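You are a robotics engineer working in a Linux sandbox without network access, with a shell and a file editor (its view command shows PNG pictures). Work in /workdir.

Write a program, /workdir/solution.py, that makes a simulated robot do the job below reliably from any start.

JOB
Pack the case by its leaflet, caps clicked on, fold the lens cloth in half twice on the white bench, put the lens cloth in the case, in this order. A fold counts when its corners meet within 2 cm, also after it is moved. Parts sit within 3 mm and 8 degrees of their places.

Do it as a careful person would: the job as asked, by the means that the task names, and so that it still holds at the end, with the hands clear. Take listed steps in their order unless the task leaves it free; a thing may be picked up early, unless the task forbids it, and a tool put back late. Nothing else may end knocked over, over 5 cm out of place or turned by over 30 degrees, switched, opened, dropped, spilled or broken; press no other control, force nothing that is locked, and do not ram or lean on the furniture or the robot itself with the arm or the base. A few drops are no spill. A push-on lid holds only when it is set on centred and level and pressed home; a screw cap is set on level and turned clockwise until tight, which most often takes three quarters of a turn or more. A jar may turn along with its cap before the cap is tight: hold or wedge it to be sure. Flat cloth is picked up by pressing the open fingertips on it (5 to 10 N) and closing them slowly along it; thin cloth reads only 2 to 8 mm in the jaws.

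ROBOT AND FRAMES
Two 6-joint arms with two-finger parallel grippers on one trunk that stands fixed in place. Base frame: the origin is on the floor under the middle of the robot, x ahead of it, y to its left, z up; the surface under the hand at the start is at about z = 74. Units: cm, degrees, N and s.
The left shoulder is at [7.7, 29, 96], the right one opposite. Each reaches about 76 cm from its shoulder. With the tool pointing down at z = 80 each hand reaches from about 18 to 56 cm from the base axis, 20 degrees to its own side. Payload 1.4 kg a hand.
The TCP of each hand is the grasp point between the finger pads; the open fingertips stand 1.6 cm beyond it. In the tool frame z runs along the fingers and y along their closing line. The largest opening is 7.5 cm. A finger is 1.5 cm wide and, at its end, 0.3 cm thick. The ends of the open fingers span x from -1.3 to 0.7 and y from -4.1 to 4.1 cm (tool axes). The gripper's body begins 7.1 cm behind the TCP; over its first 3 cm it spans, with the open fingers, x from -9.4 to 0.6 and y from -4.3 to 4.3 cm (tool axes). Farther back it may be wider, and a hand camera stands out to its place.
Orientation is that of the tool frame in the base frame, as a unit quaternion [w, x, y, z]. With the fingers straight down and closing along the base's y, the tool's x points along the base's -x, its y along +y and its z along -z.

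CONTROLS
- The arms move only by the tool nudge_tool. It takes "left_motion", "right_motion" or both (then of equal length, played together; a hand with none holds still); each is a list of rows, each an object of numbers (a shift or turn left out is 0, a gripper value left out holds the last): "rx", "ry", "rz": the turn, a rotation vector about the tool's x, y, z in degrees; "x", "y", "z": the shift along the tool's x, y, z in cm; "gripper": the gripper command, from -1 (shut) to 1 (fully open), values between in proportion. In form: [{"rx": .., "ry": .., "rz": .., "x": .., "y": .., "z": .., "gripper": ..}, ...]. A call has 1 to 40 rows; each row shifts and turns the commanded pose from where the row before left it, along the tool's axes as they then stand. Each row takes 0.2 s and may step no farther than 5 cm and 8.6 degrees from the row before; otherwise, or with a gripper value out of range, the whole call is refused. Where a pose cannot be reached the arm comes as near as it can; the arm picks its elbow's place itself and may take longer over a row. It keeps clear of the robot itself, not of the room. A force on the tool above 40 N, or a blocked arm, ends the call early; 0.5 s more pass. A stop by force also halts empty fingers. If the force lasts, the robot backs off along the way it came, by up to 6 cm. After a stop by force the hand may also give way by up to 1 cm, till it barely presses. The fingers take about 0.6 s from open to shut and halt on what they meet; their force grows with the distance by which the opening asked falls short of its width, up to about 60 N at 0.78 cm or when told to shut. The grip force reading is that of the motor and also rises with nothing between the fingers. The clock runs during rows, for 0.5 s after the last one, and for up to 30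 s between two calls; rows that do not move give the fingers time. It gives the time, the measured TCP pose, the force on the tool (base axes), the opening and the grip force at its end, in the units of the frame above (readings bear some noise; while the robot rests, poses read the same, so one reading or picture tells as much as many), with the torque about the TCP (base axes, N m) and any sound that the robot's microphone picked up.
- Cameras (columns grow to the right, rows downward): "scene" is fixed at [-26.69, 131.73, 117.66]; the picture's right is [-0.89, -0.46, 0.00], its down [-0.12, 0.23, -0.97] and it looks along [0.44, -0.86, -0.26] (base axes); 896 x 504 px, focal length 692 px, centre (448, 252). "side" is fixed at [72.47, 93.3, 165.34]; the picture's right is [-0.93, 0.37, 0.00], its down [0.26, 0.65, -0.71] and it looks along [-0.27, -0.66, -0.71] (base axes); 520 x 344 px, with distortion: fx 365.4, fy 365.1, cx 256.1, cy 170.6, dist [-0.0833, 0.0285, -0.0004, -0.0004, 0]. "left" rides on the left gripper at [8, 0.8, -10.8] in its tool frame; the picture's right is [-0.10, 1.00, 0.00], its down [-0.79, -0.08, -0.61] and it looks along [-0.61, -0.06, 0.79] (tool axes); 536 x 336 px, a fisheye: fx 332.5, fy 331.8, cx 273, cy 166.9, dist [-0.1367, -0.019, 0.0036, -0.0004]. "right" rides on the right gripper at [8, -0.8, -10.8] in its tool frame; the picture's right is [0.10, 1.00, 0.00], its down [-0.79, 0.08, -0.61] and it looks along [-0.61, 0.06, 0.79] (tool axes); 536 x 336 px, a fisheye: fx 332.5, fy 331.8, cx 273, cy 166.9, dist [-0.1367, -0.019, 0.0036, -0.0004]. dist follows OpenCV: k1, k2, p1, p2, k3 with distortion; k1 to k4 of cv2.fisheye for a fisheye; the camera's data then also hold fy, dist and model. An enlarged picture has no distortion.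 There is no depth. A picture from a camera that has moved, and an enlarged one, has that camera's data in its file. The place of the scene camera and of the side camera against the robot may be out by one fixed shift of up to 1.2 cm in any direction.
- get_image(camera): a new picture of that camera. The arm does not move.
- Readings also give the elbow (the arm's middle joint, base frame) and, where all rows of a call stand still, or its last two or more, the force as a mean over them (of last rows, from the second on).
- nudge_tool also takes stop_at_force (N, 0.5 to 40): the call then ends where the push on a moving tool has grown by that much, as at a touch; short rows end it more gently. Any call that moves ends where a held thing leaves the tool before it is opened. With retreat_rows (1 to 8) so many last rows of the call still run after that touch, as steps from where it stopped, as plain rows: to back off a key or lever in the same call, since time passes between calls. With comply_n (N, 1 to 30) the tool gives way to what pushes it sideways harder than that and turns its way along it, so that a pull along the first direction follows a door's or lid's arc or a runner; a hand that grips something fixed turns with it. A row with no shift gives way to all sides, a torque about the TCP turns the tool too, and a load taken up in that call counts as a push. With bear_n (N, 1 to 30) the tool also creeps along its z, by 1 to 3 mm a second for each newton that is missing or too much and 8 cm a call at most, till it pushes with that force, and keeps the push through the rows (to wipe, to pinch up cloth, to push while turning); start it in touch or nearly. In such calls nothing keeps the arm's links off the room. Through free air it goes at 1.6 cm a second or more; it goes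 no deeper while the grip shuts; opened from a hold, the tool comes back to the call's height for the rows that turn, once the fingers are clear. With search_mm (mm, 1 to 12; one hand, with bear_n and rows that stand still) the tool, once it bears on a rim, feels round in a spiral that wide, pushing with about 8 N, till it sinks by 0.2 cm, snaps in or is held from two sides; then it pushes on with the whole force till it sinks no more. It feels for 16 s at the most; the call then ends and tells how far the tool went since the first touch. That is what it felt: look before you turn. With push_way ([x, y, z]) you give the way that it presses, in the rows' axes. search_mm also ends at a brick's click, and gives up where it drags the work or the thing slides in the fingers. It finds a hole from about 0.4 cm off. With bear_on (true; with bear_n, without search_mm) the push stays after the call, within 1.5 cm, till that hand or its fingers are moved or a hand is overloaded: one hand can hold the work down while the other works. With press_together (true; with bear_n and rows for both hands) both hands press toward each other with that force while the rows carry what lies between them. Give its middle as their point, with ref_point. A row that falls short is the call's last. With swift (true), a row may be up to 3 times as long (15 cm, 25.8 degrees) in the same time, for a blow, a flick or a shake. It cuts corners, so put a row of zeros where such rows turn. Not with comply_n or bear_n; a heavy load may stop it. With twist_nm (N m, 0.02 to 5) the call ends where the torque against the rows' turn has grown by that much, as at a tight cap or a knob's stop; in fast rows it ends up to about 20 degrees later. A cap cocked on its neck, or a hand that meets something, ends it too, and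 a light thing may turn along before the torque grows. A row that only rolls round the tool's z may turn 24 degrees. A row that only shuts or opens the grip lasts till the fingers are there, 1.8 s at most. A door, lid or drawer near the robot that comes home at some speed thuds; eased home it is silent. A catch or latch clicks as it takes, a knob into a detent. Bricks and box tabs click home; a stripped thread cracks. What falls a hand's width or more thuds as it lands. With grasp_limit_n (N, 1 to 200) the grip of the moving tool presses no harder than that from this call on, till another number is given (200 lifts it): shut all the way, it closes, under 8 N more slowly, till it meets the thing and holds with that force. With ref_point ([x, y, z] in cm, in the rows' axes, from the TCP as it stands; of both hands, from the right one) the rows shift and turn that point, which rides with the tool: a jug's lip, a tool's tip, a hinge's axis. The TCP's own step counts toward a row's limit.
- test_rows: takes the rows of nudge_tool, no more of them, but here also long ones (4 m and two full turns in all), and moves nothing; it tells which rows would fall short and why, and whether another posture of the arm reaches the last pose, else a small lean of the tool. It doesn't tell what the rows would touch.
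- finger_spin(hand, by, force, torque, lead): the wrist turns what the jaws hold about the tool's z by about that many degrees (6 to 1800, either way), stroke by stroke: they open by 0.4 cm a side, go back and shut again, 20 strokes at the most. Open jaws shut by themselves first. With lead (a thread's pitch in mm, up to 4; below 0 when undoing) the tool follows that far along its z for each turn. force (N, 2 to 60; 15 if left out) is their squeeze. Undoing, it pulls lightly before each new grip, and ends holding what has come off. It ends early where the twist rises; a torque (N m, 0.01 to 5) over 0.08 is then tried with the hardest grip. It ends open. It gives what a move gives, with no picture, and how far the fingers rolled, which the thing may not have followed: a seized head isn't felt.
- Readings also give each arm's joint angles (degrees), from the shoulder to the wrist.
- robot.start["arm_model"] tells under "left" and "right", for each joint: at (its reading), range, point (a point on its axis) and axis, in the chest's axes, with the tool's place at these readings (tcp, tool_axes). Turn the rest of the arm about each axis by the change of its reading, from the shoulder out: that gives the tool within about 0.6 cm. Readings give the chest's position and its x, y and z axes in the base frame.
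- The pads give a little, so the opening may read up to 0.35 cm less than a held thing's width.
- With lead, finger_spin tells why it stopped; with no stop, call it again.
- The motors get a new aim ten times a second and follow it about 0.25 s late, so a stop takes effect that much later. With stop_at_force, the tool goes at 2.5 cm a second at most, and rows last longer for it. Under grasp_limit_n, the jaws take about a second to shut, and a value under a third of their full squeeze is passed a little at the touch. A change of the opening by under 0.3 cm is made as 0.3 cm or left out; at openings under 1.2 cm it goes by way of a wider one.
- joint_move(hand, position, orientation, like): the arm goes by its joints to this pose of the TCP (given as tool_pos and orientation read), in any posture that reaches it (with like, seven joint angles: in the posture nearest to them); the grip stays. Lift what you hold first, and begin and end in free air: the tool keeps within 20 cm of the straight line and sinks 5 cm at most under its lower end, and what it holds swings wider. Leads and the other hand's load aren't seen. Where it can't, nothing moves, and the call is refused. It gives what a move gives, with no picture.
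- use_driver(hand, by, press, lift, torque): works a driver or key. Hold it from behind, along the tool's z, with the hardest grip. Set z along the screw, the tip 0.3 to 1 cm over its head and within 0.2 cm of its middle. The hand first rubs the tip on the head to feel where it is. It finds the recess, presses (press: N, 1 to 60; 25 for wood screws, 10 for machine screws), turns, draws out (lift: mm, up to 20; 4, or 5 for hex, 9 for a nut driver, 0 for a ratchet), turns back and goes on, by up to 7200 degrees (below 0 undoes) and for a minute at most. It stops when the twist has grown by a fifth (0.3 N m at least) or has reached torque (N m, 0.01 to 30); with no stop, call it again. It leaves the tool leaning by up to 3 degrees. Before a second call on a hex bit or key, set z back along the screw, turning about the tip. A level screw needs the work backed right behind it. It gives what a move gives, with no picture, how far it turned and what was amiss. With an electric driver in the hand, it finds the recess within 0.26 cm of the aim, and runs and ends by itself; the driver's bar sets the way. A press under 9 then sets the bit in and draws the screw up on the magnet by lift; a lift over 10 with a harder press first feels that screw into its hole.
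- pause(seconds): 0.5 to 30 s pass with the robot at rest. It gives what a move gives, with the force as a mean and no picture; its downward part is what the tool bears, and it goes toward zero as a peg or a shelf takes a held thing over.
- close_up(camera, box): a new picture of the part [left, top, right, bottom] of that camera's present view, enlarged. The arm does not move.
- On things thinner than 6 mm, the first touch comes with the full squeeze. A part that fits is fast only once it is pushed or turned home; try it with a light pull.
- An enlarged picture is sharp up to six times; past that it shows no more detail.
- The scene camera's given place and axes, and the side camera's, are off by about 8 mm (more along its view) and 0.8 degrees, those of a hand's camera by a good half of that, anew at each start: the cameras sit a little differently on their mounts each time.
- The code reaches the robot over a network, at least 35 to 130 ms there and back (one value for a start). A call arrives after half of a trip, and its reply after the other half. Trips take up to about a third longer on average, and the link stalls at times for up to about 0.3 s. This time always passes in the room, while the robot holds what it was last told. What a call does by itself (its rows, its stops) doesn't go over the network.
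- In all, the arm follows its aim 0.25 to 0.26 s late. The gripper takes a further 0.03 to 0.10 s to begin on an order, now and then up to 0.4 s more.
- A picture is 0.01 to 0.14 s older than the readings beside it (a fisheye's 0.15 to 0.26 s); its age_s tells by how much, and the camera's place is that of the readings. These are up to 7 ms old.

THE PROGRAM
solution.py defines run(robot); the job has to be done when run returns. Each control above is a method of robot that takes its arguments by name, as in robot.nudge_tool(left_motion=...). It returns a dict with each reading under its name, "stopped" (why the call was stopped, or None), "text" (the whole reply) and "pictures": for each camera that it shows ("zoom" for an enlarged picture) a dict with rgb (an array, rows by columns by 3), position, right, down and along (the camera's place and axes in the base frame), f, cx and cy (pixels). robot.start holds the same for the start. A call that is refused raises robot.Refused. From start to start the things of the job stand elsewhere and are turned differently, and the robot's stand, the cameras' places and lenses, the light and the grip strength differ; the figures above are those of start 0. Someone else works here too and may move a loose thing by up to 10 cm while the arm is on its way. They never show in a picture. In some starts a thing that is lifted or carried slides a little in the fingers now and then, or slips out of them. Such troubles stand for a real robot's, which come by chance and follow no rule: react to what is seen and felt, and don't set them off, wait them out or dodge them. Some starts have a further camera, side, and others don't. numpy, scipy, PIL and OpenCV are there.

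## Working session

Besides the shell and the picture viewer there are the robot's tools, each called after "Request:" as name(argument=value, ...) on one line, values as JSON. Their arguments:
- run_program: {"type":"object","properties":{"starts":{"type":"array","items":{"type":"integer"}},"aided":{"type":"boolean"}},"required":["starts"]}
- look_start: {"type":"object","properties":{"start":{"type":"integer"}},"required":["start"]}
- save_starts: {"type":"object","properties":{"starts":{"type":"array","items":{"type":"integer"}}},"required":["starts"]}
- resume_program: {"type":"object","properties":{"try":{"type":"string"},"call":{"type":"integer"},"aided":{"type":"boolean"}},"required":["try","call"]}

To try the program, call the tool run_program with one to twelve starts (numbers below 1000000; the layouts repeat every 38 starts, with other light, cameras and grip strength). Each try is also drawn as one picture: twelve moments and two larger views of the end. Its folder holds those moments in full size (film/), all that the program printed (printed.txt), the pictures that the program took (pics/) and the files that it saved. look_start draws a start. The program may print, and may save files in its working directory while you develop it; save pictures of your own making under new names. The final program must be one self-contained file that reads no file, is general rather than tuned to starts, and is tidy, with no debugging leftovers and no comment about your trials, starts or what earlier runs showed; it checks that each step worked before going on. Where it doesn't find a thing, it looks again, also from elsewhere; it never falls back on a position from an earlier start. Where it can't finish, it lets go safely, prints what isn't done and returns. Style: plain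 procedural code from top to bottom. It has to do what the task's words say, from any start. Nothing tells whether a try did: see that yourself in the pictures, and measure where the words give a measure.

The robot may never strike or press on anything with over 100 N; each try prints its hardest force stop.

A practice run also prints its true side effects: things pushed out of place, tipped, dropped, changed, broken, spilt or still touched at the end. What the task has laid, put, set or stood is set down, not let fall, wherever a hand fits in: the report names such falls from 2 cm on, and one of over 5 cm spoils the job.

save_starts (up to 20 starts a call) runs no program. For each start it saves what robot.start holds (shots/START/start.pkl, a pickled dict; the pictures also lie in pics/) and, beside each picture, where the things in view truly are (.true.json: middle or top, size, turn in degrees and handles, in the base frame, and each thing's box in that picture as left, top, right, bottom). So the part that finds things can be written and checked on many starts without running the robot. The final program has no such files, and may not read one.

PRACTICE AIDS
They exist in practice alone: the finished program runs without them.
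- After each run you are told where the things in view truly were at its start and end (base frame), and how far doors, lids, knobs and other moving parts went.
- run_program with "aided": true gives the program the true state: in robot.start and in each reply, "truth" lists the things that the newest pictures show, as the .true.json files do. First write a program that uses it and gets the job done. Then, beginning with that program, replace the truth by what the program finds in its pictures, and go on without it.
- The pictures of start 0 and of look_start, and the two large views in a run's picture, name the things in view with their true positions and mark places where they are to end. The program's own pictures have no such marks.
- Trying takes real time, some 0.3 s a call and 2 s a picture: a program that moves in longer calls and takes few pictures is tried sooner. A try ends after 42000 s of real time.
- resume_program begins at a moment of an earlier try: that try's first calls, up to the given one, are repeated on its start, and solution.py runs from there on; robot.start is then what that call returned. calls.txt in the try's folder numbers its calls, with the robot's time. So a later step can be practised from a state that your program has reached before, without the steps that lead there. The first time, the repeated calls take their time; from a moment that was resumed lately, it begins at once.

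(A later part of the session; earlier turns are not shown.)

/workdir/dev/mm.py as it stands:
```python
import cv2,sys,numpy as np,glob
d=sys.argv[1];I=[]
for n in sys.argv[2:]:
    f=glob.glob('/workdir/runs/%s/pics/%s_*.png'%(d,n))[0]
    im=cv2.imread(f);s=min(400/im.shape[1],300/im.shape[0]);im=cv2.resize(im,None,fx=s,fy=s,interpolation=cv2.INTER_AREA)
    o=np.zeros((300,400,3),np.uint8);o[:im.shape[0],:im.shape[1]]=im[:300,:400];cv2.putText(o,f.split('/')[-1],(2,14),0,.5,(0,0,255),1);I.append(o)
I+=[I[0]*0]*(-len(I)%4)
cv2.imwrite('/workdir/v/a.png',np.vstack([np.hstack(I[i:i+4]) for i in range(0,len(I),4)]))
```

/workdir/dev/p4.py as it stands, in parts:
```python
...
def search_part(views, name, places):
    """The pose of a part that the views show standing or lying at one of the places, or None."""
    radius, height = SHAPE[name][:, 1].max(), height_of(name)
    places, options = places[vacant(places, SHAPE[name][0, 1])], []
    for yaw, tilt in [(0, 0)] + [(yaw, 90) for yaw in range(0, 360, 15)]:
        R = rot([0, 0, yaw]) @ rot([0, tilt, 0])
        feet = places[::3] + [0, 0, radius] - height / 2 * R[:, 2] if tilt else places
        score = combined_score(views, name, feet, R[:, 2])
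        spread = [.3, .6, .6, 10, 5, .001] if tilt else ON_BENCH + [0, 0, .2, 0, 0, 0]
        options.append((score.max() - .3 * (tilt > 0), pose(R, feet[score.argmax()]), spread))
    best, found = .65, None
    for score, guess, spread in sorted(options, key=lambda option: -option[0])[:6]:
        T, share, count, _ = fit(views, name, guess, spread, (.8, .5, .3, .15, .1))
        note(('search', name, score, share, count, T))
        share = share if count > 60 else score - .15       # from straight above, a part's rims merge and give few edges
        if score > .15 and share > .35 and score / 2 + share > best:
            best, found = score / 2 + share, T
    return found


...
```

```bash
cd /workdir/dev; sed -i 's/share if count > 60 else score - .15  /share if count > 60 else score - .3  /' p4.py; cat p8.py
```

```text
# ---------------------------------------------------------------- handling the cloth

TIP = shift(.7, 0, 1.6)     # the corner of the fingertips that meets the bench
LEANS = np.array([(turn, pitch, roll) for turn in range(-36, 37, 12) for pitch in (-15, -5, 5, 15, 25, 35, 40, 45)
                  for roll in range(-45, 61, 15)], float)
UPRIGHT = LEANS[(LEANS[:, 2] == 0) & (LEANS[:, 1] > 0)]
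# First fold: how far from the cloth's side and past its middle each hand pinches, and its roll in laying down.
INSET, PAST, ROLL = {'left': .65, 'right': 1.2}, {'left': .38, 'right': -.1}, {'left': 15, 'right': 45}
SKEW = -2                   # degrees by which these pinches are turned, against the shear between the halves
GIRTH = np.array([8, 8, 8, 8, 6, 5, 4.5, 4.5, 4.5, 4.5])    # radii of an arm, from the shoulder to the hand
LOOSE, SQUARE, STRICT = (25, 50, 45), (16, 50, 45), (10, 30, 12)       # leeways of a lean
EMPTY = .03                 # shut fingers that read less than this hold nothing
SNUG = .36                  # the opening that holds a doubled hem without crushing it
NO_WAY = 50                 # the cost of what cannot be done
# Ways of the fingertips: distance to the side on which the cloth comes to lie, and height.
HOVER = np.array([(0, 0), (0, 7)])
LAY = np.array([(20, 14.5), (19, 12.2), (14, 10.3), (9, 7), (5, 3.5), (0, 1.2)])
SWING = .8                  # degrees by which the line of the hands turns for each cm of laying down
PULLS = (13, 17, 21)        # how far the strip may be drawn in as its near end is lifted
DRIFT = 1.5                 # how far its far end tends to stray to the left meanwhile
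HEM = np.array([2.6, -.1])  # how far a scooped corner comes to lie beyond the fingertips, ahead and to the left
EDGE = {'left': 2.9, 'right': 1.1}      # how far from the strip's sides the hands scoop


def leaning(points, yaw, leans):
    """Tool poses with the fingertips at the points, for each lean (turn, pitch and roll) from the yaw."""
    turn, pitch, roll = np.reshape(leans, (-1, 3)).T
    R = Rotation.from_euler('ZXY', np.c_[yaw + turn, roll, 180 - pitch], degrees=True).as_matrix()
    poses = np.tile(np.eye(4), np.shape(points)[:-1] + (len(R), 1, 1))
    poses[..., :3, :3], poses[..., :3, 3] = R, np.asarray(points)[..., None, :] - R @ TIP[:3, 3]
    return poses


def axes_of(line):
    """The directions ahead and to the left, for a line that runs from right to left."""
    return direction(line + np.array([-90, 0]))


def way_points(places, line, way):
    """The points of a way that ends at each of the places, coming from the left of the line."""
    xy = np.reshape(places, (-1, 1, 2)) + way[:, :1] * direction(line + 90)
    return np.dstack([xy, np.broadcast_to(BENCH + way[:, 1], xy.shape[:2])])


def lean_costs(hand, points, yaw, leans, liked=(0, 15, 0), fence=(0, np.inf), leeway=LOOSE):
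    """What each lean costs at each point; much if out of reach, in the way of things, or beyond the fence.

    The fence keeps the hands apart. It is given by its bearing and its distance from the fingertips.
    """
    hull = few_hand_points(5) - TIP[:3, 3]
    cloud = hull[hull[:, 2] < -3] @ leaning(np.zeros(3), yaw, leans)[:, :3, :3].transpose(0, 2, 1)
    room = joint_room(hand, leaning(points, yaw, leans))
    free = (room > -8) & ((cloud[..., :2] @ direction(fence[0])).max(1) < fence[1])
    index = np.nonzero(free)
    cloud = points[index[:-1]][:, None] + cloud[index[-1]]
    free[index] = (on_map(W['floor'], cloud) < cloud[..., 2] - 1).all(1)
    return (3 * np.exp(-np.maximum(room, -8) / 3) + NO_WAY * (room < 0) + 9 * NO_WAY * ~free
            + (((leans - liked) / leeway) ** 2).sum(1))


def line_ends(middles, line, span):
    """Place, yaw and fence of each hand on a line: far apart both face along it, close together they face each other."""
    left, right = (middles + s * span / 2 * direction(line) for s in (1, -1))
    if span > 20:
        return {'right': (right, line, (line, 7.5)), 'left': (left, line, (line + 180, span - 9))}
    return {'right': (right, line, (line, 3.5)), 'left': (left, line + 180, (line + 180, 2.4))}


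def skeleton(hand, poses):
    """Middles of balls, with the radii in GIRTH, that fill the arm at each of the poses."""
    q = np.radians(joints_for(hand, poses))
    out = np.c_[direction(-SIDE[hand] * np.degrees(q[:, 0])), np.zeros(len(q))]
    angles = np.c_[q[:, 1], q[:, 1] + q[:, 2] - np.pi / 2, q[:, 1] + q[:, 2]][:, [0, 0, 0, 1, 2, 2, 2, 2], None]
    links = np.array([8.8, 8.8, 8.8, 6, 6.1, 6.1, 6.1, 6.1])[:, None] * (np.sin(angles) * out[:, None] + np.cos(angles) * [0, 0, 1])
    arm = [6, 30 * SIDE[hand], 96] + 2 * out[:, None] + np.cumsum(links, 1)
    return np.hstack([arm, placed_points(poses, np.array([(-4.4, 0, -16.6), (-4.4, 0, -11)]))])


def lean_pair(point, line, span, liked, leeway=LOOSE):
    """The cost and the poses of the best leans for both hands around a point, with the arms clear of each other."""
    costs, poses, balls = [], [], []
    for hand, (place, yaw, fence) in line_ends(point[:2], line, span).items():
        cost = lean_costs(hand, np.r_[place, point[2]][None], yaw, LEANS, liked[hand], fence, leeway)[0]
        good = cost.argsort()[:60]
        costs.append(cost[good])
        poses.append(leaning(np.r_[place, point[2]], yaw, LEANS[good]))
        balls.append(skeleton(hand, poses[-1]))
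    gaps = (norm(balls[0][:, None, :, None] - balls[1][:, None]) - GIRTH[:, None] - GIRTH).min((2, 3))
    cost = costs[0][:, None] + costs[1] + np.exp(np.minimum(4 - gaps, 6))
    i, j = np.unravel_index(cost.argmin(), cost.shape)
    note(('gap', gaps[i, j]))
    return cost[i, j], {'right': poses[0][i], 'left': poses[1][j]}


def both_cost(middles, line, span, way):
    """For each middle the cost of having both hands upright on the line, at the heights of the way."""
    return sum(lean_costs(hand, way_points(places, line, way), yaw, UPRIGHT, fence=fence, leeway=SQUARE).mean(1).min(-1)
               for hand, (places, yaw, fence) in line_ends(middles, line, span).items())


def lay_cost(end, line, span):
    """The cost of drawing the hanging cloth down till the fingertips are around the end."""
    liked, way = {hand: (0, 20, ROLL[hand]) for hand in SIDE}, LAY[[0, 3, -1]]
    return np.mean([lean_pair(point, line + SWING * aside, span, liked, LOOSE if aside else STRICT)[0]
                    for point, aside in zip(way_points(end, line, way)[0], way[:, 0])])


def flip_costs(middles, line, width, length, pull):
    """For each middle of a strip, the cost of laying its near end on its far end."""
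    ahead, span = direction(line - 90), width - sum(EDGE.values())
    starts = middles - (length / 2 - 3) * ahead
    room = (middles - pull * ahead)[:, 0] - abs(ahead[1]) * width / 2 - W['front']
    return (both_cost(starts - ahead, line, span, HOVER) + both_cost(starts - (pull - 8) * ahead, line, span, np.array([(0, 13)]))
            + both_cost(starts + (length - 1 - pull) * ahead, line, span, HOVER) + room / 15 + NO_WAY * (room < 2) + (pull - 13) / 2)


def free_places(line, width, length, step=2.0):
    """Middles at which such a rectangle lies on the bench, clear of all things."""
    middles = grid_points(np.arange(W['front'] + 6, 62, step), np.arange(-40, 40, step))[:, :2]
    ground = spots((middles[:, None], line, width, length), *grid_points(*[np.linspace(-1, 1, 15)] * 2).T[:2])
    return middles[((on_map(W['floor'], ground) == BENCH) & (ground[..., 0] > W['front'])).all(1)]


def cheapest(options, what):
    """The rest of the option whose first entry, its cost, is the lowest."""
    best = min(options, key=lambda option: option[0], default=[np.inf])
    note(('cost', what, round(best[0], 1)))
    if best[0] > NO_WAY / 3:
        raise Trouble('there is no way to ' + what)
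    return best[1:]


def fingertips(hand):
    return (tool_now(hand) @ TIP)[:3, 3]


def gather(hands, widths, steps=np.zeros(3)):
    """Closes the fingers through the widths while each hand's command is shifted by the steps.

    A fold that slips between the fingers stops the robot; then the rest is sent anew.
    """
    steps = np.broadcast_to(steps, (len(widths), 3))
    angles = {hand: np.array([joints_for(hand, shift(*step) @ W['command'][hand]) for step in steps]) for hand in hands}
    rows = np.arange(len(widths))
    for _ in range(4):
        if send({hand: q[rows] for hand, q in angles.items()}, widths[rows]):
            break
        done = abs(widths - max(map(opening, hands))).argmin()
        rows = np.r_[done, done:len(widths)]


def bear_down(hand, force):
    for _ in range(3):
        height = fingertips(hand)[2]
        if press(hand, TIP, force) and height - fingertips(hand)[2] < .6:
            break


def land(hand, down, width, force):
    """Presses the open fingertips on the cloth at the pose."""
    glide(hand, shift(z=.8) @ down, 1.5, width)
    settle(hand, shift(z=.8) @ down, within=(.15, .15, .4, .7, .7, 3))
    glide(hand, shift(z=-.2) @ down, .4)
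    bear_down(hand, force)


def pucker(hands, width, sweep=(0, 0)):
    """Nearly closes the fingers along the cloth on which they press, then eases the press, or cloth would jam under them.

    With a sweep the hands move that way meanwhile, so that the finger on that side stays where it is.
    """
    W['squeeze'].update(dict.fromkeys(hands, 200))
    widths = np.arange(width, 1.25, -.35 if any(sweep) else -.2)
    gather(hands, widths, np.c_[np.outer((width - widths) / 2 + 1.3, sweep), (widths - width) / 20])
    for hand in hands:
        press(hand, TIP, 1.5)


def pinch(hands, width):
    """Pinches up the cloth on which the fingers press; gives the hands that have not got it."""
    pucker(hands, width)
    gather(hands, np.zeros(2))
    for hand in hands:
        press(hand, TIP, 0)
    return [hand for hand in hands if opening(hand) < EMPTY]


def scoop(downs, inward, width, tilt):
    """Gathers all layers at an edge of the cloth: one finger sweeps in over the bench while the other stays on the cloth.

    The hands lean onto the sweeping finger by the tilt.
    """
    for hand, down in downs.items():
        tip = (down @ TIP)[:3, 3]
        land(hand, pose(rot(tilt * np.r_[inward[1], -inward[0], 0]), tip) @ shift(*-tip) @ down, width, 6)
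    note('landed2')
    pucker(downs, width, inward)
    widths = np.array([1.02, .69, SNUG, SNUG])
    if not follow({hand: [shift(*k * inward, -.1) @ tool_now(hand) for k in (.3, .55, .75, .75)] for hand in downs}, widths):
        gather(downs, widths[2:])
    for hand in downs:
        press(hand, TIP, 0)
        if opening(hand) > .65:         # a layer is caught under a fingertip
            note(('aim', 'jam', hand, opening(hand)))
            glide(hand, shift(z=.5) @ tool_now(hand), .2, opening(hand) + .35)
            gather([hand], np.full(3, SNUG))
            note(('aim', 'jam', hand, opening(hand)))


def glide_all(ends):
    follow(paths_to({hand: tool_now(hand) for hand in ends}, ends, 1))


def lift(hands, height):
    glide_all({hand: shift(z=height) @ tool_now(hand) for hand in hands})


def unpinch(hands, width, height=6):
    """Opens the fingers and lifts them off."""
    widths = np.minimum(np.arange(1.3, width + 1, .6), width)
    follow({hand: [tool_now(hand)] * len(widths) for hand in hands}, widths)
    lift(hands, height)


def slide(piece, goal, goal_line):
    """Draws the cloth over the bench under both fingertips, till its middle lies at the goal."""
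    middle, line, width, length = piece
    steps = np.linspace(0, 1, 3 + int(max(norm(goal - middle), abs(goal_line - line) / 3) / 1.5))
    frames = np.array([pose(rot([0, 0, line - 90 + k * (goal_line - line)]), [*(middle + k * (goal - middle)), BENCH])
                       for k in steps])
    options = []
    for x, y, _ in grid_points(np.array([-1, 0, 1]) * (length / 2 - 5), np.array([-1, 0, 1]) * (width / 2 - 5.5)):
        way = apply(frames[-1], [x, y, 0]) - apply(frames[0], [x, y, 0])
        lead = unit(way) @ (apply(frames[0], [x, y, 0]) - frames[0][:3, 3])
        for hand in SIDE:
            for yaw in range(-180, 180, 30):
                for pitch in (5, 20, 35):
                    poses = frames @ tool([x, y, 0], yaw, pitch) @ inv(TIP)
                    room, cloud = joint_room(hand, poses).min(), placed_points(poses, few_hand_points(6))
                    if room > 2 and (on_map(W['floor'], cloud) < cloud[..., 2] + 1).all():
                        options.append((-norm(way) - lead + pitch / 10 + 20 / room, hand, poses))
    hand, poses = cheapest(options, 'slide the cloth into reach')
    use(hand)
    travel(hand, shift(z=2) @ poses[0], 6)
    settle(hand, shift(z=.6) @ poses[0], within=(.5, .5, .4, .6, .6, 5))
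    follow({hand: [poses[0]] * 8 + list(poses)}, bear_n=3)
    lag = (poses[-1] @ TIP)[:2, 3] - fingertips(hand)[:2]       # the soft wrist stays behind by about as much each time
    follow({hand: path_to(tool_now(hand), shift(*unit(lag) * min(norm(lag), 2)) @ poses[-1], least=8)}, bear_n=3)
    note(('aim', 'slide', hand, piece, goal, goal_line, (poses[0] @ TIP)[:2, 3] - middle, lag, (poses[-1] @ TIP)[:2, 3] - fingertips(hand)[:2]))
    glide(hand, shift(z=4) @ tool_now(hand), 1.5)


def flat_costs(middles, line, width, length):
    """For each middle of the flat cloth, the cost of folding it there; it must not hang over the bench's edge."""
    room = middles[..., 0] - abs(direction(line)) @ [width, length] / 2 - W['front']
    return both_cost(middles, line, width - sum(INSET.values()), HOVER) + np.exp(-room / 1.2) / 2


def bring_near(piece, effort):
    """Slides the flat cloth to where both hands reach the ends of its midline, if that is worth the effort."""
    middle, line, width, length = piece
    options = [(flat_costs(*piece)[0] - effort, middle, line)]
    for goal_line in range(70, 111, 10):
        middles = free_places(goal_line, width - 1, length - 1, 1.5)
        gap = middles[:, 1] - abs(direction(goal_line)) @ [length, width] / 2 - W['scene']['case'][1, 3] - CASE_HALF[1]
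        cost = flat_costs(middles, goal_line, width, length) + norm(middles - middle) / 40 + np.exp(-gap / 1.5)
        options += [(c + abs(goal_line - line) / 100, m, goal_line) for c, m in zip(cost, middles)]
    goal, goal_line = cheapest(options, 'reach the cloth with both hands')
    note(('aim', 'near', piece, goal, goal_line, W['front']))
    if goal is not middle:
        slide(piece, goal, goal_line)
    return goal is not middle


# ---------------------------------------------------------------- folding

def pose_to_see(hand, down, places):
    """The pose nearest to a hover over down at which the hand's camera shows most of the ground around the places."""
    view, wrist = W['open view'][hand], shift(-4.4, 0, -24)
    around = np.vstack([grid_points([x - 1.6, x + 1.6], [y - 1.6, y + 1.6]) for x, y in places])
    options = []
    for tilt, height, _ in grid_points(np.arange(0, 36, 5), np.arange(7, 20)):
        T = shift(z=height) @ down @ wrist @ twist([0, 0, 0, 0, tilt, 0]) @ inv(wrist)
< truncated lines 284-310 >
...ound - corner for found, corner in zip(seen, corners) if found is not None]
    note(('aim', hand, *seen, edge))
    if edge is None and not moves:
        raise Trouble('the cloth is not where it was')
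    if len(moves) == 2 and abs((moves[0] - moves[1]) @ ahead) > 2:      # one of them does not lie flat
        moves = [min(moves, key=lambda move: abs(move @ ahead))]
    moved = np.mean(moves or [np.zeros(2)], 0)
    outward = (moved @ out if edge is None else -edge) - INSET[hand]
    return shift(*side - place + (moved @ ahead + PAST[hand]) * ahead + outward * out) @ down


def move_line(point, line, span, liked, leeway=LOOSE, width=None):
    """Brings the fingertips of both hands together onto a line around a point; with a width they open on the way."""
    for _ in range(3):
        left, right = fingertips('left'), fingertips('right')
        start, start_line, ways = (left + right) / 2, bearing(left - right), {hand: [tool_now(hand)] for hand in SIDE}
        for k in np.linspace(0, 1, 2 + int(max(norm(point - start) / 6, abs(line - start_line) / 15)))[1:]:
            poses = lean_pair(start + k * (point - start), start_line + k * (line - start_line), span, liked, leeway)[1]
            for hand, way in paths_to({hand: way[-1] for hand, way in ways.items()}, poses, .4 if width else 1.5, 4).items():
                ways[hand] += way
        widths = width and np.minimum(opening('left') + .7 * np.arange(2, len(ways['left']) + 1), width)
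        done = follow({hand: way[1:] for hand, way in ways.items()}, widths)
        if min(map(opening, SIDE)) < EMPTY:
            raise Trouble('the cloth slipped from the fingers')
        if done:
            return poses
    raise Trouble('the hands met something')


def plan_strip(piece):
    """Where the fingertips end the first fold, and on what line, so that both hands reach the strip for the second."""
    middle, line, width, length = piece
    span, options = width - sum(INSET.values()), []
    for margin in (1.7, .8):
        W['floor'] = floor_map(margin)
        for goal_line in range(-20, 31, 10):
            middles, left = free_places(goal_line, width + 2 * margin, length / 2 + 3, 1.5), direction(goal_line + 90)
            ends = middles - (length / 4 - 2.3) * left
            cost = np.min([np.mean([flip_costs(middles + astray * left, goal_line + 90, length / 2, width, pull)
                                    for astray in (0, 1.5 * margin)], 0) for pull in PULLS], 0) + norm(middles - middle) / 100
            for i in (cost + both_cost(ends, goal_line, span, LAY[-1:]) / 10).argsort()[:12]:
                options.append(((cost[i] + lay_cost(ends[i], goal_line, span)) / 5 + abs(goal_line) / 500, ends[i], goal_line))
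        if any(option[0] < 3 for option in options):
            break
    return cheapest(options, 'lay down the folded cloth')


def fold_first(piece):
    """Lifts the cloth by both ends of its midline, so that the halves hang together, and draws it down as a strip."""
    middle, line, width, length = piece
    goal, goal_line = plan_strip(piece)
    W['floor'] = floor_map(.8)
    leans, downs = {}, {}
    park('left')
    for hand, (place, yaw, fence) in line_ends(middle, line, width - sum(INSET.values())).items():
        leans[hand] = upright_lean(hand, place, yaw, fence)
        downs[hand] = aim_between(hand, leaning(np.r_[place, BENCH], yaw + SKEW, leans[hand])[0], piece)
    note(('fold', goal, goal_line, *leans.values()))
    empty = list(downs)
    for gape in (4.2, 4.6, 5.2):
        for hand in empty:
            land(hand, downs[hand], gape, 8)
        pinch(empty, gape)
        lift(empty, 1.5)
        empty = [hand for hand in SIDE if opening(hand) < EMPTY]
        if not empty:
            break
        note(('aim', 'again', empty))
        lift(empty, 2)
    else:
        raise Trouble('the hands did not get the cloth')
    note('pinched')
    left, right = fingertips('left'), fingertips('right')
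    span, rolled = norm(left - right) - .3, {hand: (0, leans[hand][1], ROLL[hand]) for hand in SIDE}
    lift(SIDE, 2)
    move_line((left + right) / 2 + [0, 0, 15.5], bearing(left - right), span, leans)
    for k, point in enumerate(way_points(goal, goal_line, LAY)[0]):
        move_line(point, goal_line + SWING * LAY[k, 0], span, *((leans,) if k < 1 else (rolled,) if k < 4 else (rolled, STRICT)))
    unpinch(SIDE, 3.5)
    note('rel')
    park_both()
    return goal + (length / 4 - 2.3) * direction(goal_line + 90), goal_line + 90, length / 2, width


def scoop_end(piece):
    """Scoops up both layers of the strip's near end. Gives the leans, and how far from the side the left hand holds."""
    _, line, width, _ = piece
    axes = axes_of(line)
    ends = line_ends(spots(piece, -1, 0) + [.85, (EDGE['right'] - EDGE['left']) / 2] @ axes, line, width - sum(EDGE.values()))
    leans, corners, empty = {hand: upright_lean(hand, *end) for hand, end in ends.items()}, {}, list(ends)
    note(('aim', 'leans', *leans.values()))
    park('left')
    for _ in range(4):
        downs = {}
        for hand in empty:
            corner, down = spots(piece, -1, SIDE[hand]), leaning(np.r_[ends[hand][0], BENCH], ends[hand][1], leans[hand])[0]
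            seen = see_corner(view_from_above(hand, down, [corner]), corner, line + 90 - 45 * SIDE[hand])
            note(('aim', hand, corner, seen))
            corners[hand] = corner if seen is None else seen
            downs[hand] = shift(*corners[hand] - corner) @ down
        scoop(downs, axes[0], 5.9, 4)
        note('shut2')
        inset, holds = (corners['left'] - fingertips('left')[:2]) @ axes[1], {hand: tool_now(hand) for hand in SIDE}
        glide_all({hand: shift(*.7 * axes[0], 4) @ T for hand, T in holds.items()})
        left_behind = {hand: cloth_share(look(hand), fingertips(hand) - [*1.8 * axes[0], 2.5], .6) for hand in SIDE}
        note(('aim', 'behind', *np.round(list(left_behind.values()), 2)))
        note('lifted2')
        empty = [hand for hand in SIDE if left_behind[hand] > .15]
        if not empty:
            return leans, inset
        glide_all({hand: shift(*-axes[0] * (hand in empty), .5) @ T for hand, T in holds.items()})
        unpinch(empty, 3)
    raise Trouble('the hands do not get both layers of the cloth')


def brush(hand, end, way):
    """Brushes the top layer of the cloth along the way, with fingertips that come down slantwise to the end pose."""
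    for _ in range(2):
        glide(hand, shift(*-way, 3) @ end, 1.5, 1.2)
        settle(hand, shift(*-way, 1.3) @ end, within=(.3, .3, .25, 2, 2, 3))
        glide(hand, end, .4)
        glide(hand, shift(z=3) @ end, 1)


def smooth_hem(laid, axes):
    """Lets go of the rolled hem and unrolls it: the front finger opens over it while the other holds the cloth.

    At the loose corners the top layer is then brushed up to the next.
    """
    unpinch(laid, 2, 1.5)
    follow({hand: [shift(z=z) @ tool_now(hand) for z in (.7, 1.4, 2.3, 3.5)] for hand in laid}, 3.5)
    note('free2')
    skim, places = rot(-4 * np.r_[axes[1], 0]), {}
    for hand, T in laid.items():
        place = places[hand] = np.r_[(T @ TIP)[:2, 3] - 3 * axes[0], BENCH]
        down = pose(skim @ tool(place, *heading(T))[:3, :3], place) @ inv(TIP)
        glide(hand, shift(z=5) @ down, 1.5, 1.2)
        land(hand, down, 1.2, 4)
    note('borne2')
    end = tool(np.r_[places['left'][:2] + .5 * axes[0], fingertips('left')[2]], *heading(laid['left'])) @ inv(TIP)
    widths = np.arange(1.6, 7.3, .4)
    gather(laid, widths, np.outer((widths - 1.2) / 2 + 1, skim[:, :2] @ axes[0]))
    lift(laid, 7)
    note('stroked2')
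    brush('left', end, 5 * axes[0])
    lift(['left'], 4)


def see_far_end(far, line, width, pivot):
    """The loose corner at the far end of the half-lifted strip and that end's line; the strip swings about the pivot."""
    across = (width + 1.5) * direction(line)        # the bulge of the crease makes the strip look wider
    left, right = see_corner(look('left'), far, line - 45), see_corner(look('right'), far - across, line - 135, height=1.2)
    note(('aim', 'far', far, line, left, right, None if right is None else right + across))
    if left is not None and right is not None:
        return left, line + np.clip(bearing(left - right) - line, -5, 5)
    seen = left if left is not None else far if right is None else right + across
    return seen, line + bearing(seen - pivot) - bearing(far - pivot)


def fold_second(piece):
    """Lays the strip's near end on its far end, coming straight along it so that the fold is square, and strokes it flat."""
    middle, line, width, length = piece
    pull = cheapest([(flip_costs(middle[None], line, width, length, pull)[0] / 5, pull) for pull in PULLS], 'fold the strip')[0]
    leans, inset = scoop_end(piece)
    start, across = (fingertips('left') + fingertips('right'))[:2] / 2, (fingertips('left') - fingertips('right'))[:2]
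    span = norm(across) - .2
    for along, z in (6.1 - pull, 13), (9.1 - pull, 10.5):
        move_line(np.r_[start + along * direction(line - 90), BENCH + z], bearing(across), span, leans)
    note('way2')
    far, pivot = spots(piece, 1, 1) + [[-pull, DRIFT], [-pull - 20, DRIFT]] @ axes_of(line)
    for along, z in (-7, 7), (-5, 5), (-2.5, 2.7), (0, 1.8), (0, .8):
        end = far + ([along, -inset - span / 2] - HEM) @ axes_of(line)
        poses = move_line(np.r_[end, BENCH + z], line, span, leans, STRICT)
        if z > 1:
            far, line = see_far_end(far, line, width, pivot)
    for hand, T in poses.items():
        settle(hand, T @ TIP, TIP, (.15, .15, .3, 4, 4, 8), 4)
    note(('aim', 'far', far, line, round(inset, 1)))
    note('laid2')
    smooth_hem(poses, axes_of(line))
    note('rel2')
    park('right')
    W['active'] = 'left'
    return far - [length / 4, width / 2] @ axes_of(line), line, width, length / 2


# ---------------------------------------------------------------- bringing the folded cloth into the case

NIP = 1.8       # how far from the closed corner the fingertips pinch
GAPE = 4.8      # how wide they open for it
TRAIL = 10.0    # how far behind the fingertips lies the point about which the dragged cloth turns
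LANE = -21.0    # the x, in the case's frame, along which it passes the case


def drag_way(place, course, reach):
    """Points of the fingertips and courses that draw the cloth along the front of the case and slantwise into the bay.

    The cloth's middle is reach behind the fingertips.
    """
    case = W['scene']['case']
    slant = direction(45)
    pivot = apply(inv(case), np.r_[place - TRAIL * direction(course), BENCH])[:2]
    stations = [(LANE, min(pivot[1] - 8, CASE_HALF[1] + 12)), BAY_MIDDLE + LANE * slant / slant[0],
                BAY_MIDDLE - (TRAIL - reach + .8) * slant]
    stations = stations[2 if pivot[1] - pivot[0] < BAY_MIDDLE[1] + 4 else 1 if pivot[1] < CASE_HALF[1] + 14 else 0:]
    pivots, courses = [pivot], [course - bearing(case[:, 0])]
    for station in stations:
        turn = (bearing(station - pivots[-1]) - courses[-1] + 180) % 360 - 180
        swing, run = 1 + int(abs(turn) / 9), 1 + int(norm(station - pivots[-1]) / 2)
        pivots += [pivots[-1]] * swing + list(np.linspace(pivots[-1], station, run + 1)[1:])
        courses += list(courses[-1] + turn * np.minimum(np.arange(1, swing + run + 1) / swing, 1))
    xy = np.array(pivots) + TRAIL * direction(np.array(courses))
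    outside = (abs(xy) - CASE_HALF).max(1)
    heights = np.interp(outside, [4, 8], [CASE_RIM + 1.5, 1.6])
    return apply(case, np.c_[xy, heights]), np.array(courses) + bearing(case[:, 0])


def plan_drag(points, courses):
    """The hand, its pose for the pinch and its poses along as much of the way as is best done with one hold."""
    holds = []
    for hand in SIDE:
        for flip in (0, 180):
            along = np.array([lean_costs(hand, p[None], c + flip, LEANS, (0, 20, 0))[0] for p, c in zip(points, courses)])
            take = np.array([lean_costs(hand, way_points(p[:2], 0, HOVER), c + flip, UPRIGHT, (0, 20, 0))[0].mean(0)
                             for p, c in zip(points, courses)]) + (UPRIGHT[:, 0] / 12) ** 2 + 9 * (points[:, 2:] > BENCH + 2)
            holds.append((hand, flip, along, take))
    rest = np.zeros(len(points))
    for i in range(len(points) - 2, -1, -1):
        options = [(2 + take[i].min() + np.maximum.accumulate(along[i:].min(1))[1:] + rest[i + 1:], hand, flip, along, take)
                   for hand, flip, along, take in holds]
        cost, hand, flip, along, take = min(options, key=lambda option: option[0].min())
        rest[i] = cost.min()
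    cheapest([(rest[0] - 4,)], 'bring the cloth to the case')
    poses = [leaning(p, c + flip, LEANS[k])[0] for p, c, k in zip(points[:cost.argmin() + 2], courses, along.argmin(1))]
    return hand, leaning(np.r_[points[0, :2], BENCH], courses[0] + flip, UPRIGHT[take[0].argmin()])[0], poses


def drag(hand, down, poses):
    """Pinches the cloth at the pose down and draws it through the poses, as far as it stays in the fingers."""
    land(hand, down, GAPE, 5)
    if pinch([hand], GAPE):
        return
    note('nipped')
    way = sum((path_to(A, B, 1.5, 5) for A, B in zip([tool_now(hand)] + poses, poses)), [])
    for i in range(0, len(way), 12):
        if not follow({hand: way[i:i + 12]}) or opening(hand) < EMPTY:
            return
        note('dragged')
    glide(hand, shift(z=BENCH + 1.2 - fingertips(hand)[2]) @ tool_now(hand), .6)


def stow(piece, course):
    """Draws the folded cloth by its closed corner, which points along the course, till it is seen in the bay."""
    for _ in range(7):
        middle, line, width, length = piece
        reach = np.hypot(width, length) / 2 - NIP
        place = middle + reach * direction(course)
        points, courses = drag_way(place, course, reach)
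        hand, down, poses = plan_drag(points, courses)
        note(('drag', hand, place, course, heading(down), len(poses), len(points)))
        use(hand)
        travel(hand, shift(z=7) @ down, 6)
        corner = place + NIP * direction(course)
        seen = see_corner(look(hand), corner, course, 4, .7)
        drag(hand, down if seen is None else shift(*seen - corner) @ down, poses[1:])
        course = courses[norm(points[:, :2] - fingertips(hand)[:2]).argmin()]
        piece = fingertips(hand)[:2] - reach * direction(course), course + 45, width, length
        unpinch([hand], 4.5)
        note('left')
        piece = rectangle(see_cloth(hand, piece), course + 45)
        course = piece[1] - 45
        note(('aim', 'bay', apply(inv(W['scene']['case']), [*piece[0], BENCH])[:2] - BAY_MIDDLE, piece[1:]))
        if max(piece[2:]) > 1.5 * max(width, length):
            raise Trouble('the cloth has come unfolded')
        if (abs(apply(inv(W['scene']['case']), [*piece[0], BENCH])[:2] - BAY_MIDDLE) < 3).all():
            return
    raise Trouble('the cloth does not get into the bay')
```

```bash
cd /workdir/dev; for s in 4497 4515 4518; do ls ../runs/126_start$s/pics | grep png | sort -n | tail -48 | tr '\n' ' '; echo; echo; done
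```

```text
500_zoom.png 501_left.png 502_zoom.png 513_right.png 514_zoom.png 515_left.png 516_zoom.png 524_right.png 525_zoom.png 526_left.png 527_zoom.png 535_right.png 536_zoom.png 537_left.png 538_zoom.png 541_left.png 543_left.png 545_left.png 555_left.png 557_left.png 559_left.png 561_left.png 565_right.png 568_right.png 571_left.png 605_left.png 607_left.png 611_right.png 614_left.png 631_left.png 632_right.png 637_left.png 638_right.png 640_left.png 641_right.png 643_left.png 644_right.png 646_left.png 647_right.png 679_left.png 681_left.png 684_right.png 704_right.png 706_right.png 708_right.png 711_right.png 732_right.png 735_right.png 

493_zoom.png 498_right.png 499_zoom.png 505_right.png 506_zoom.png 507_left.png 508_zoom.png 516_right.png 517_zoom.png 518_left.png 519_zoom.png 525_right.png 526_zoom.png 527_left.png 528_zoom.png 536_right.png 537_zoom.png 538_left.png 539_zoom.png 543_left.png 545_left.png 547_left.png 557_left.png 559_left.png 562_right.png 565_left.png 598_left.png 600_left.png 603_right.png 606_left.png 624_left.png 625_right.png 629_left.png 630_right.png 632_left.png 633_right.png 635_left.png 636_right.png 638_left.png 639_right.png 674_left.png 676_left.png 679_right.png 696_right.png 698_right.png 701_right.png 726_right.png 728_right.png 

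484_zoom.png 485_left.png 487_zoom.png 493_right.png 494_zoom.png 495_left.png 496_zoom.png 501_right.png 502_zoom.png 503_left.png 504_zoom.png 510_right.png 511_zoom.png 512_left.png 513_zoom.png 520_right.png 521_zoom.png 522_left.png 523_zoom.png 527_left.png 529_left.png 538_left.png 540_left.png 543_left.png 546_right.png 549_left.png 580_left.png 583_left.png 586_right.png 589_left.png 606_left.png 607_right.png 611_left.png 612_right.png 614_left.png 615_right.png 617_left.png 618_right.png 620_left.png 621_right.png 653_left.png 655_left.png 659_right.png 677_right.png 679_right.png 681_right.png 710_right.png 712_right.png 
```

```bash
cd /workdir/dev; python3 mm.py 126_start4497 605 611 614 631 632 644 646 647 679 681 684 704 708 711 732 735; cp ../v/a.png ../v/b.png;  python3 mm.py 126_start4515 598 603 606 624 625 636 638 639 674 676 679 696 698 701 726 728; cp ../v/a.png ../v/c.png
```

```text
(no output)
```

View /workdir/v/b.png

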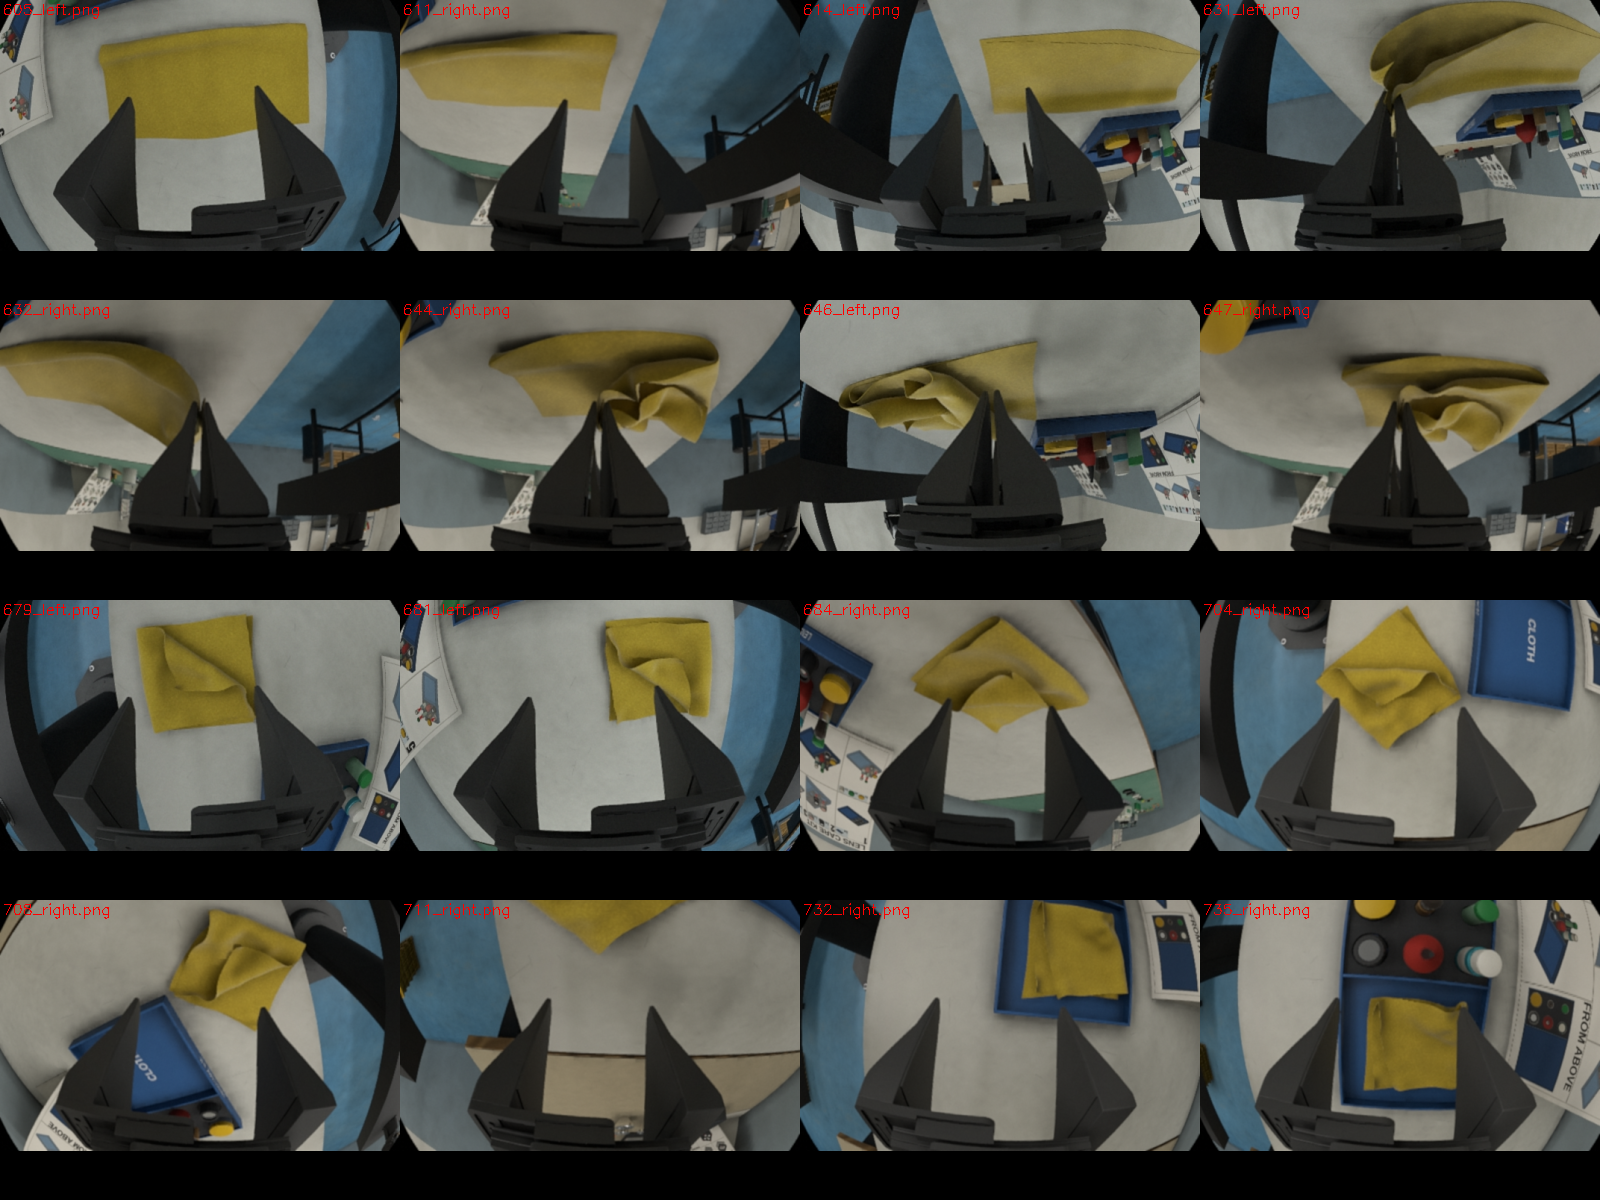

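View /workdir/v/c.png

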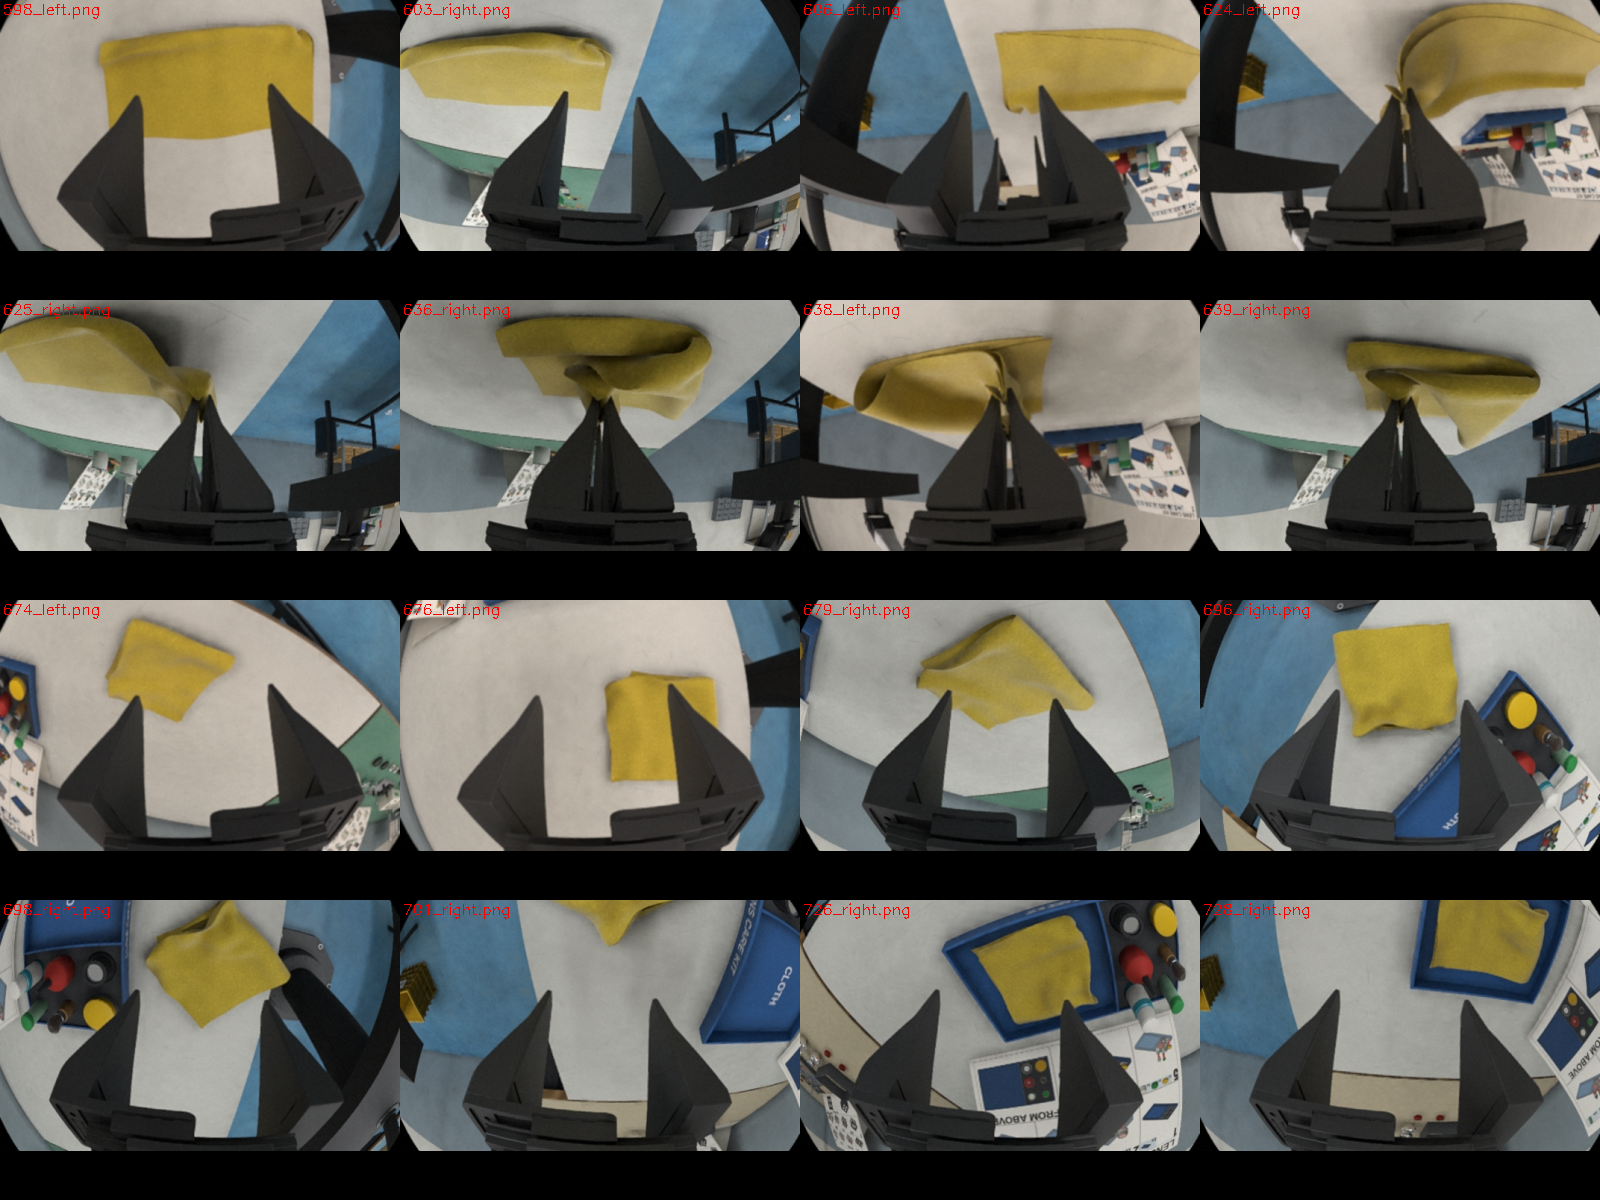

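```bash
cd /workdir/dev; cat > sk.py <<'EOF'
"""pictures after the scoop (first left/right pair in a row) of tidy runs"""
import cv2,sys,numpy as np,glob
I=[]
for d in sorted(sum((glob.glob('/workdir/runs/%s_start*'%r) for r in sys.argv[1:]),[])):
    fs=sorted(glob.glob(d+'/pics/*.png'),key=lambda f:int(f.split('/')[-1].split('_')[0]))
    N=[(int(f.split('/')[-1].split('_')[0]),f.split('_')[-1][:-4]) for f in fs]
    z=max([i for i,n in enumerate(N) if n[1]=='zoom'])
    P=[i for i in range(z,len(N)-1) if N[i][1]=='left' and N[i+1]==(N[i][0]+1,'right')]
    if len(P)<5: continue
    print(d[-4:],[N[i][0] for i in P])
    row=[]
    for i in (P[-5],P[-5]+1,P[-1]):
        im=cv2.resize(cv2.imread(fs[i])[40:200,190:350],(260,260),interpolation=cv2.INTER_CUBIC);cv2.putText(im,d[-4:]+' %d %s'%N[i],(2,14),0,.5,(0,0,255),1);row.append(im)
    I.append(np.hstack(row))
I+=[I[0]*0]*(len(I)%2)
cv2.imwrite('/workdir/v/a.png',np.vstack([np.hstack(I[i:i+2]) for i in range(0,len(I),2)]))
EOF
python3 sk.py 126
```

```text
4485 [687, 692, 695, 698, 701]
4488 [586, 592, 595, 598, 601]
4494 [717, 722, 725, 728, 731]
4497 [631, 637, 640, 643, 646]
4500 [633, 638, 641, 644, 647]
4503 [560, 565, 568, 571, 574]
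4506 [590, 595, 598, 601, 605]
4509 [792, 797, 800, 803, 806]
4512 [558, 563, 566, 569, 572]
4515 [624, 629, 632, 635, 638]
4518 [606, 611, 614, 617, 620]
```

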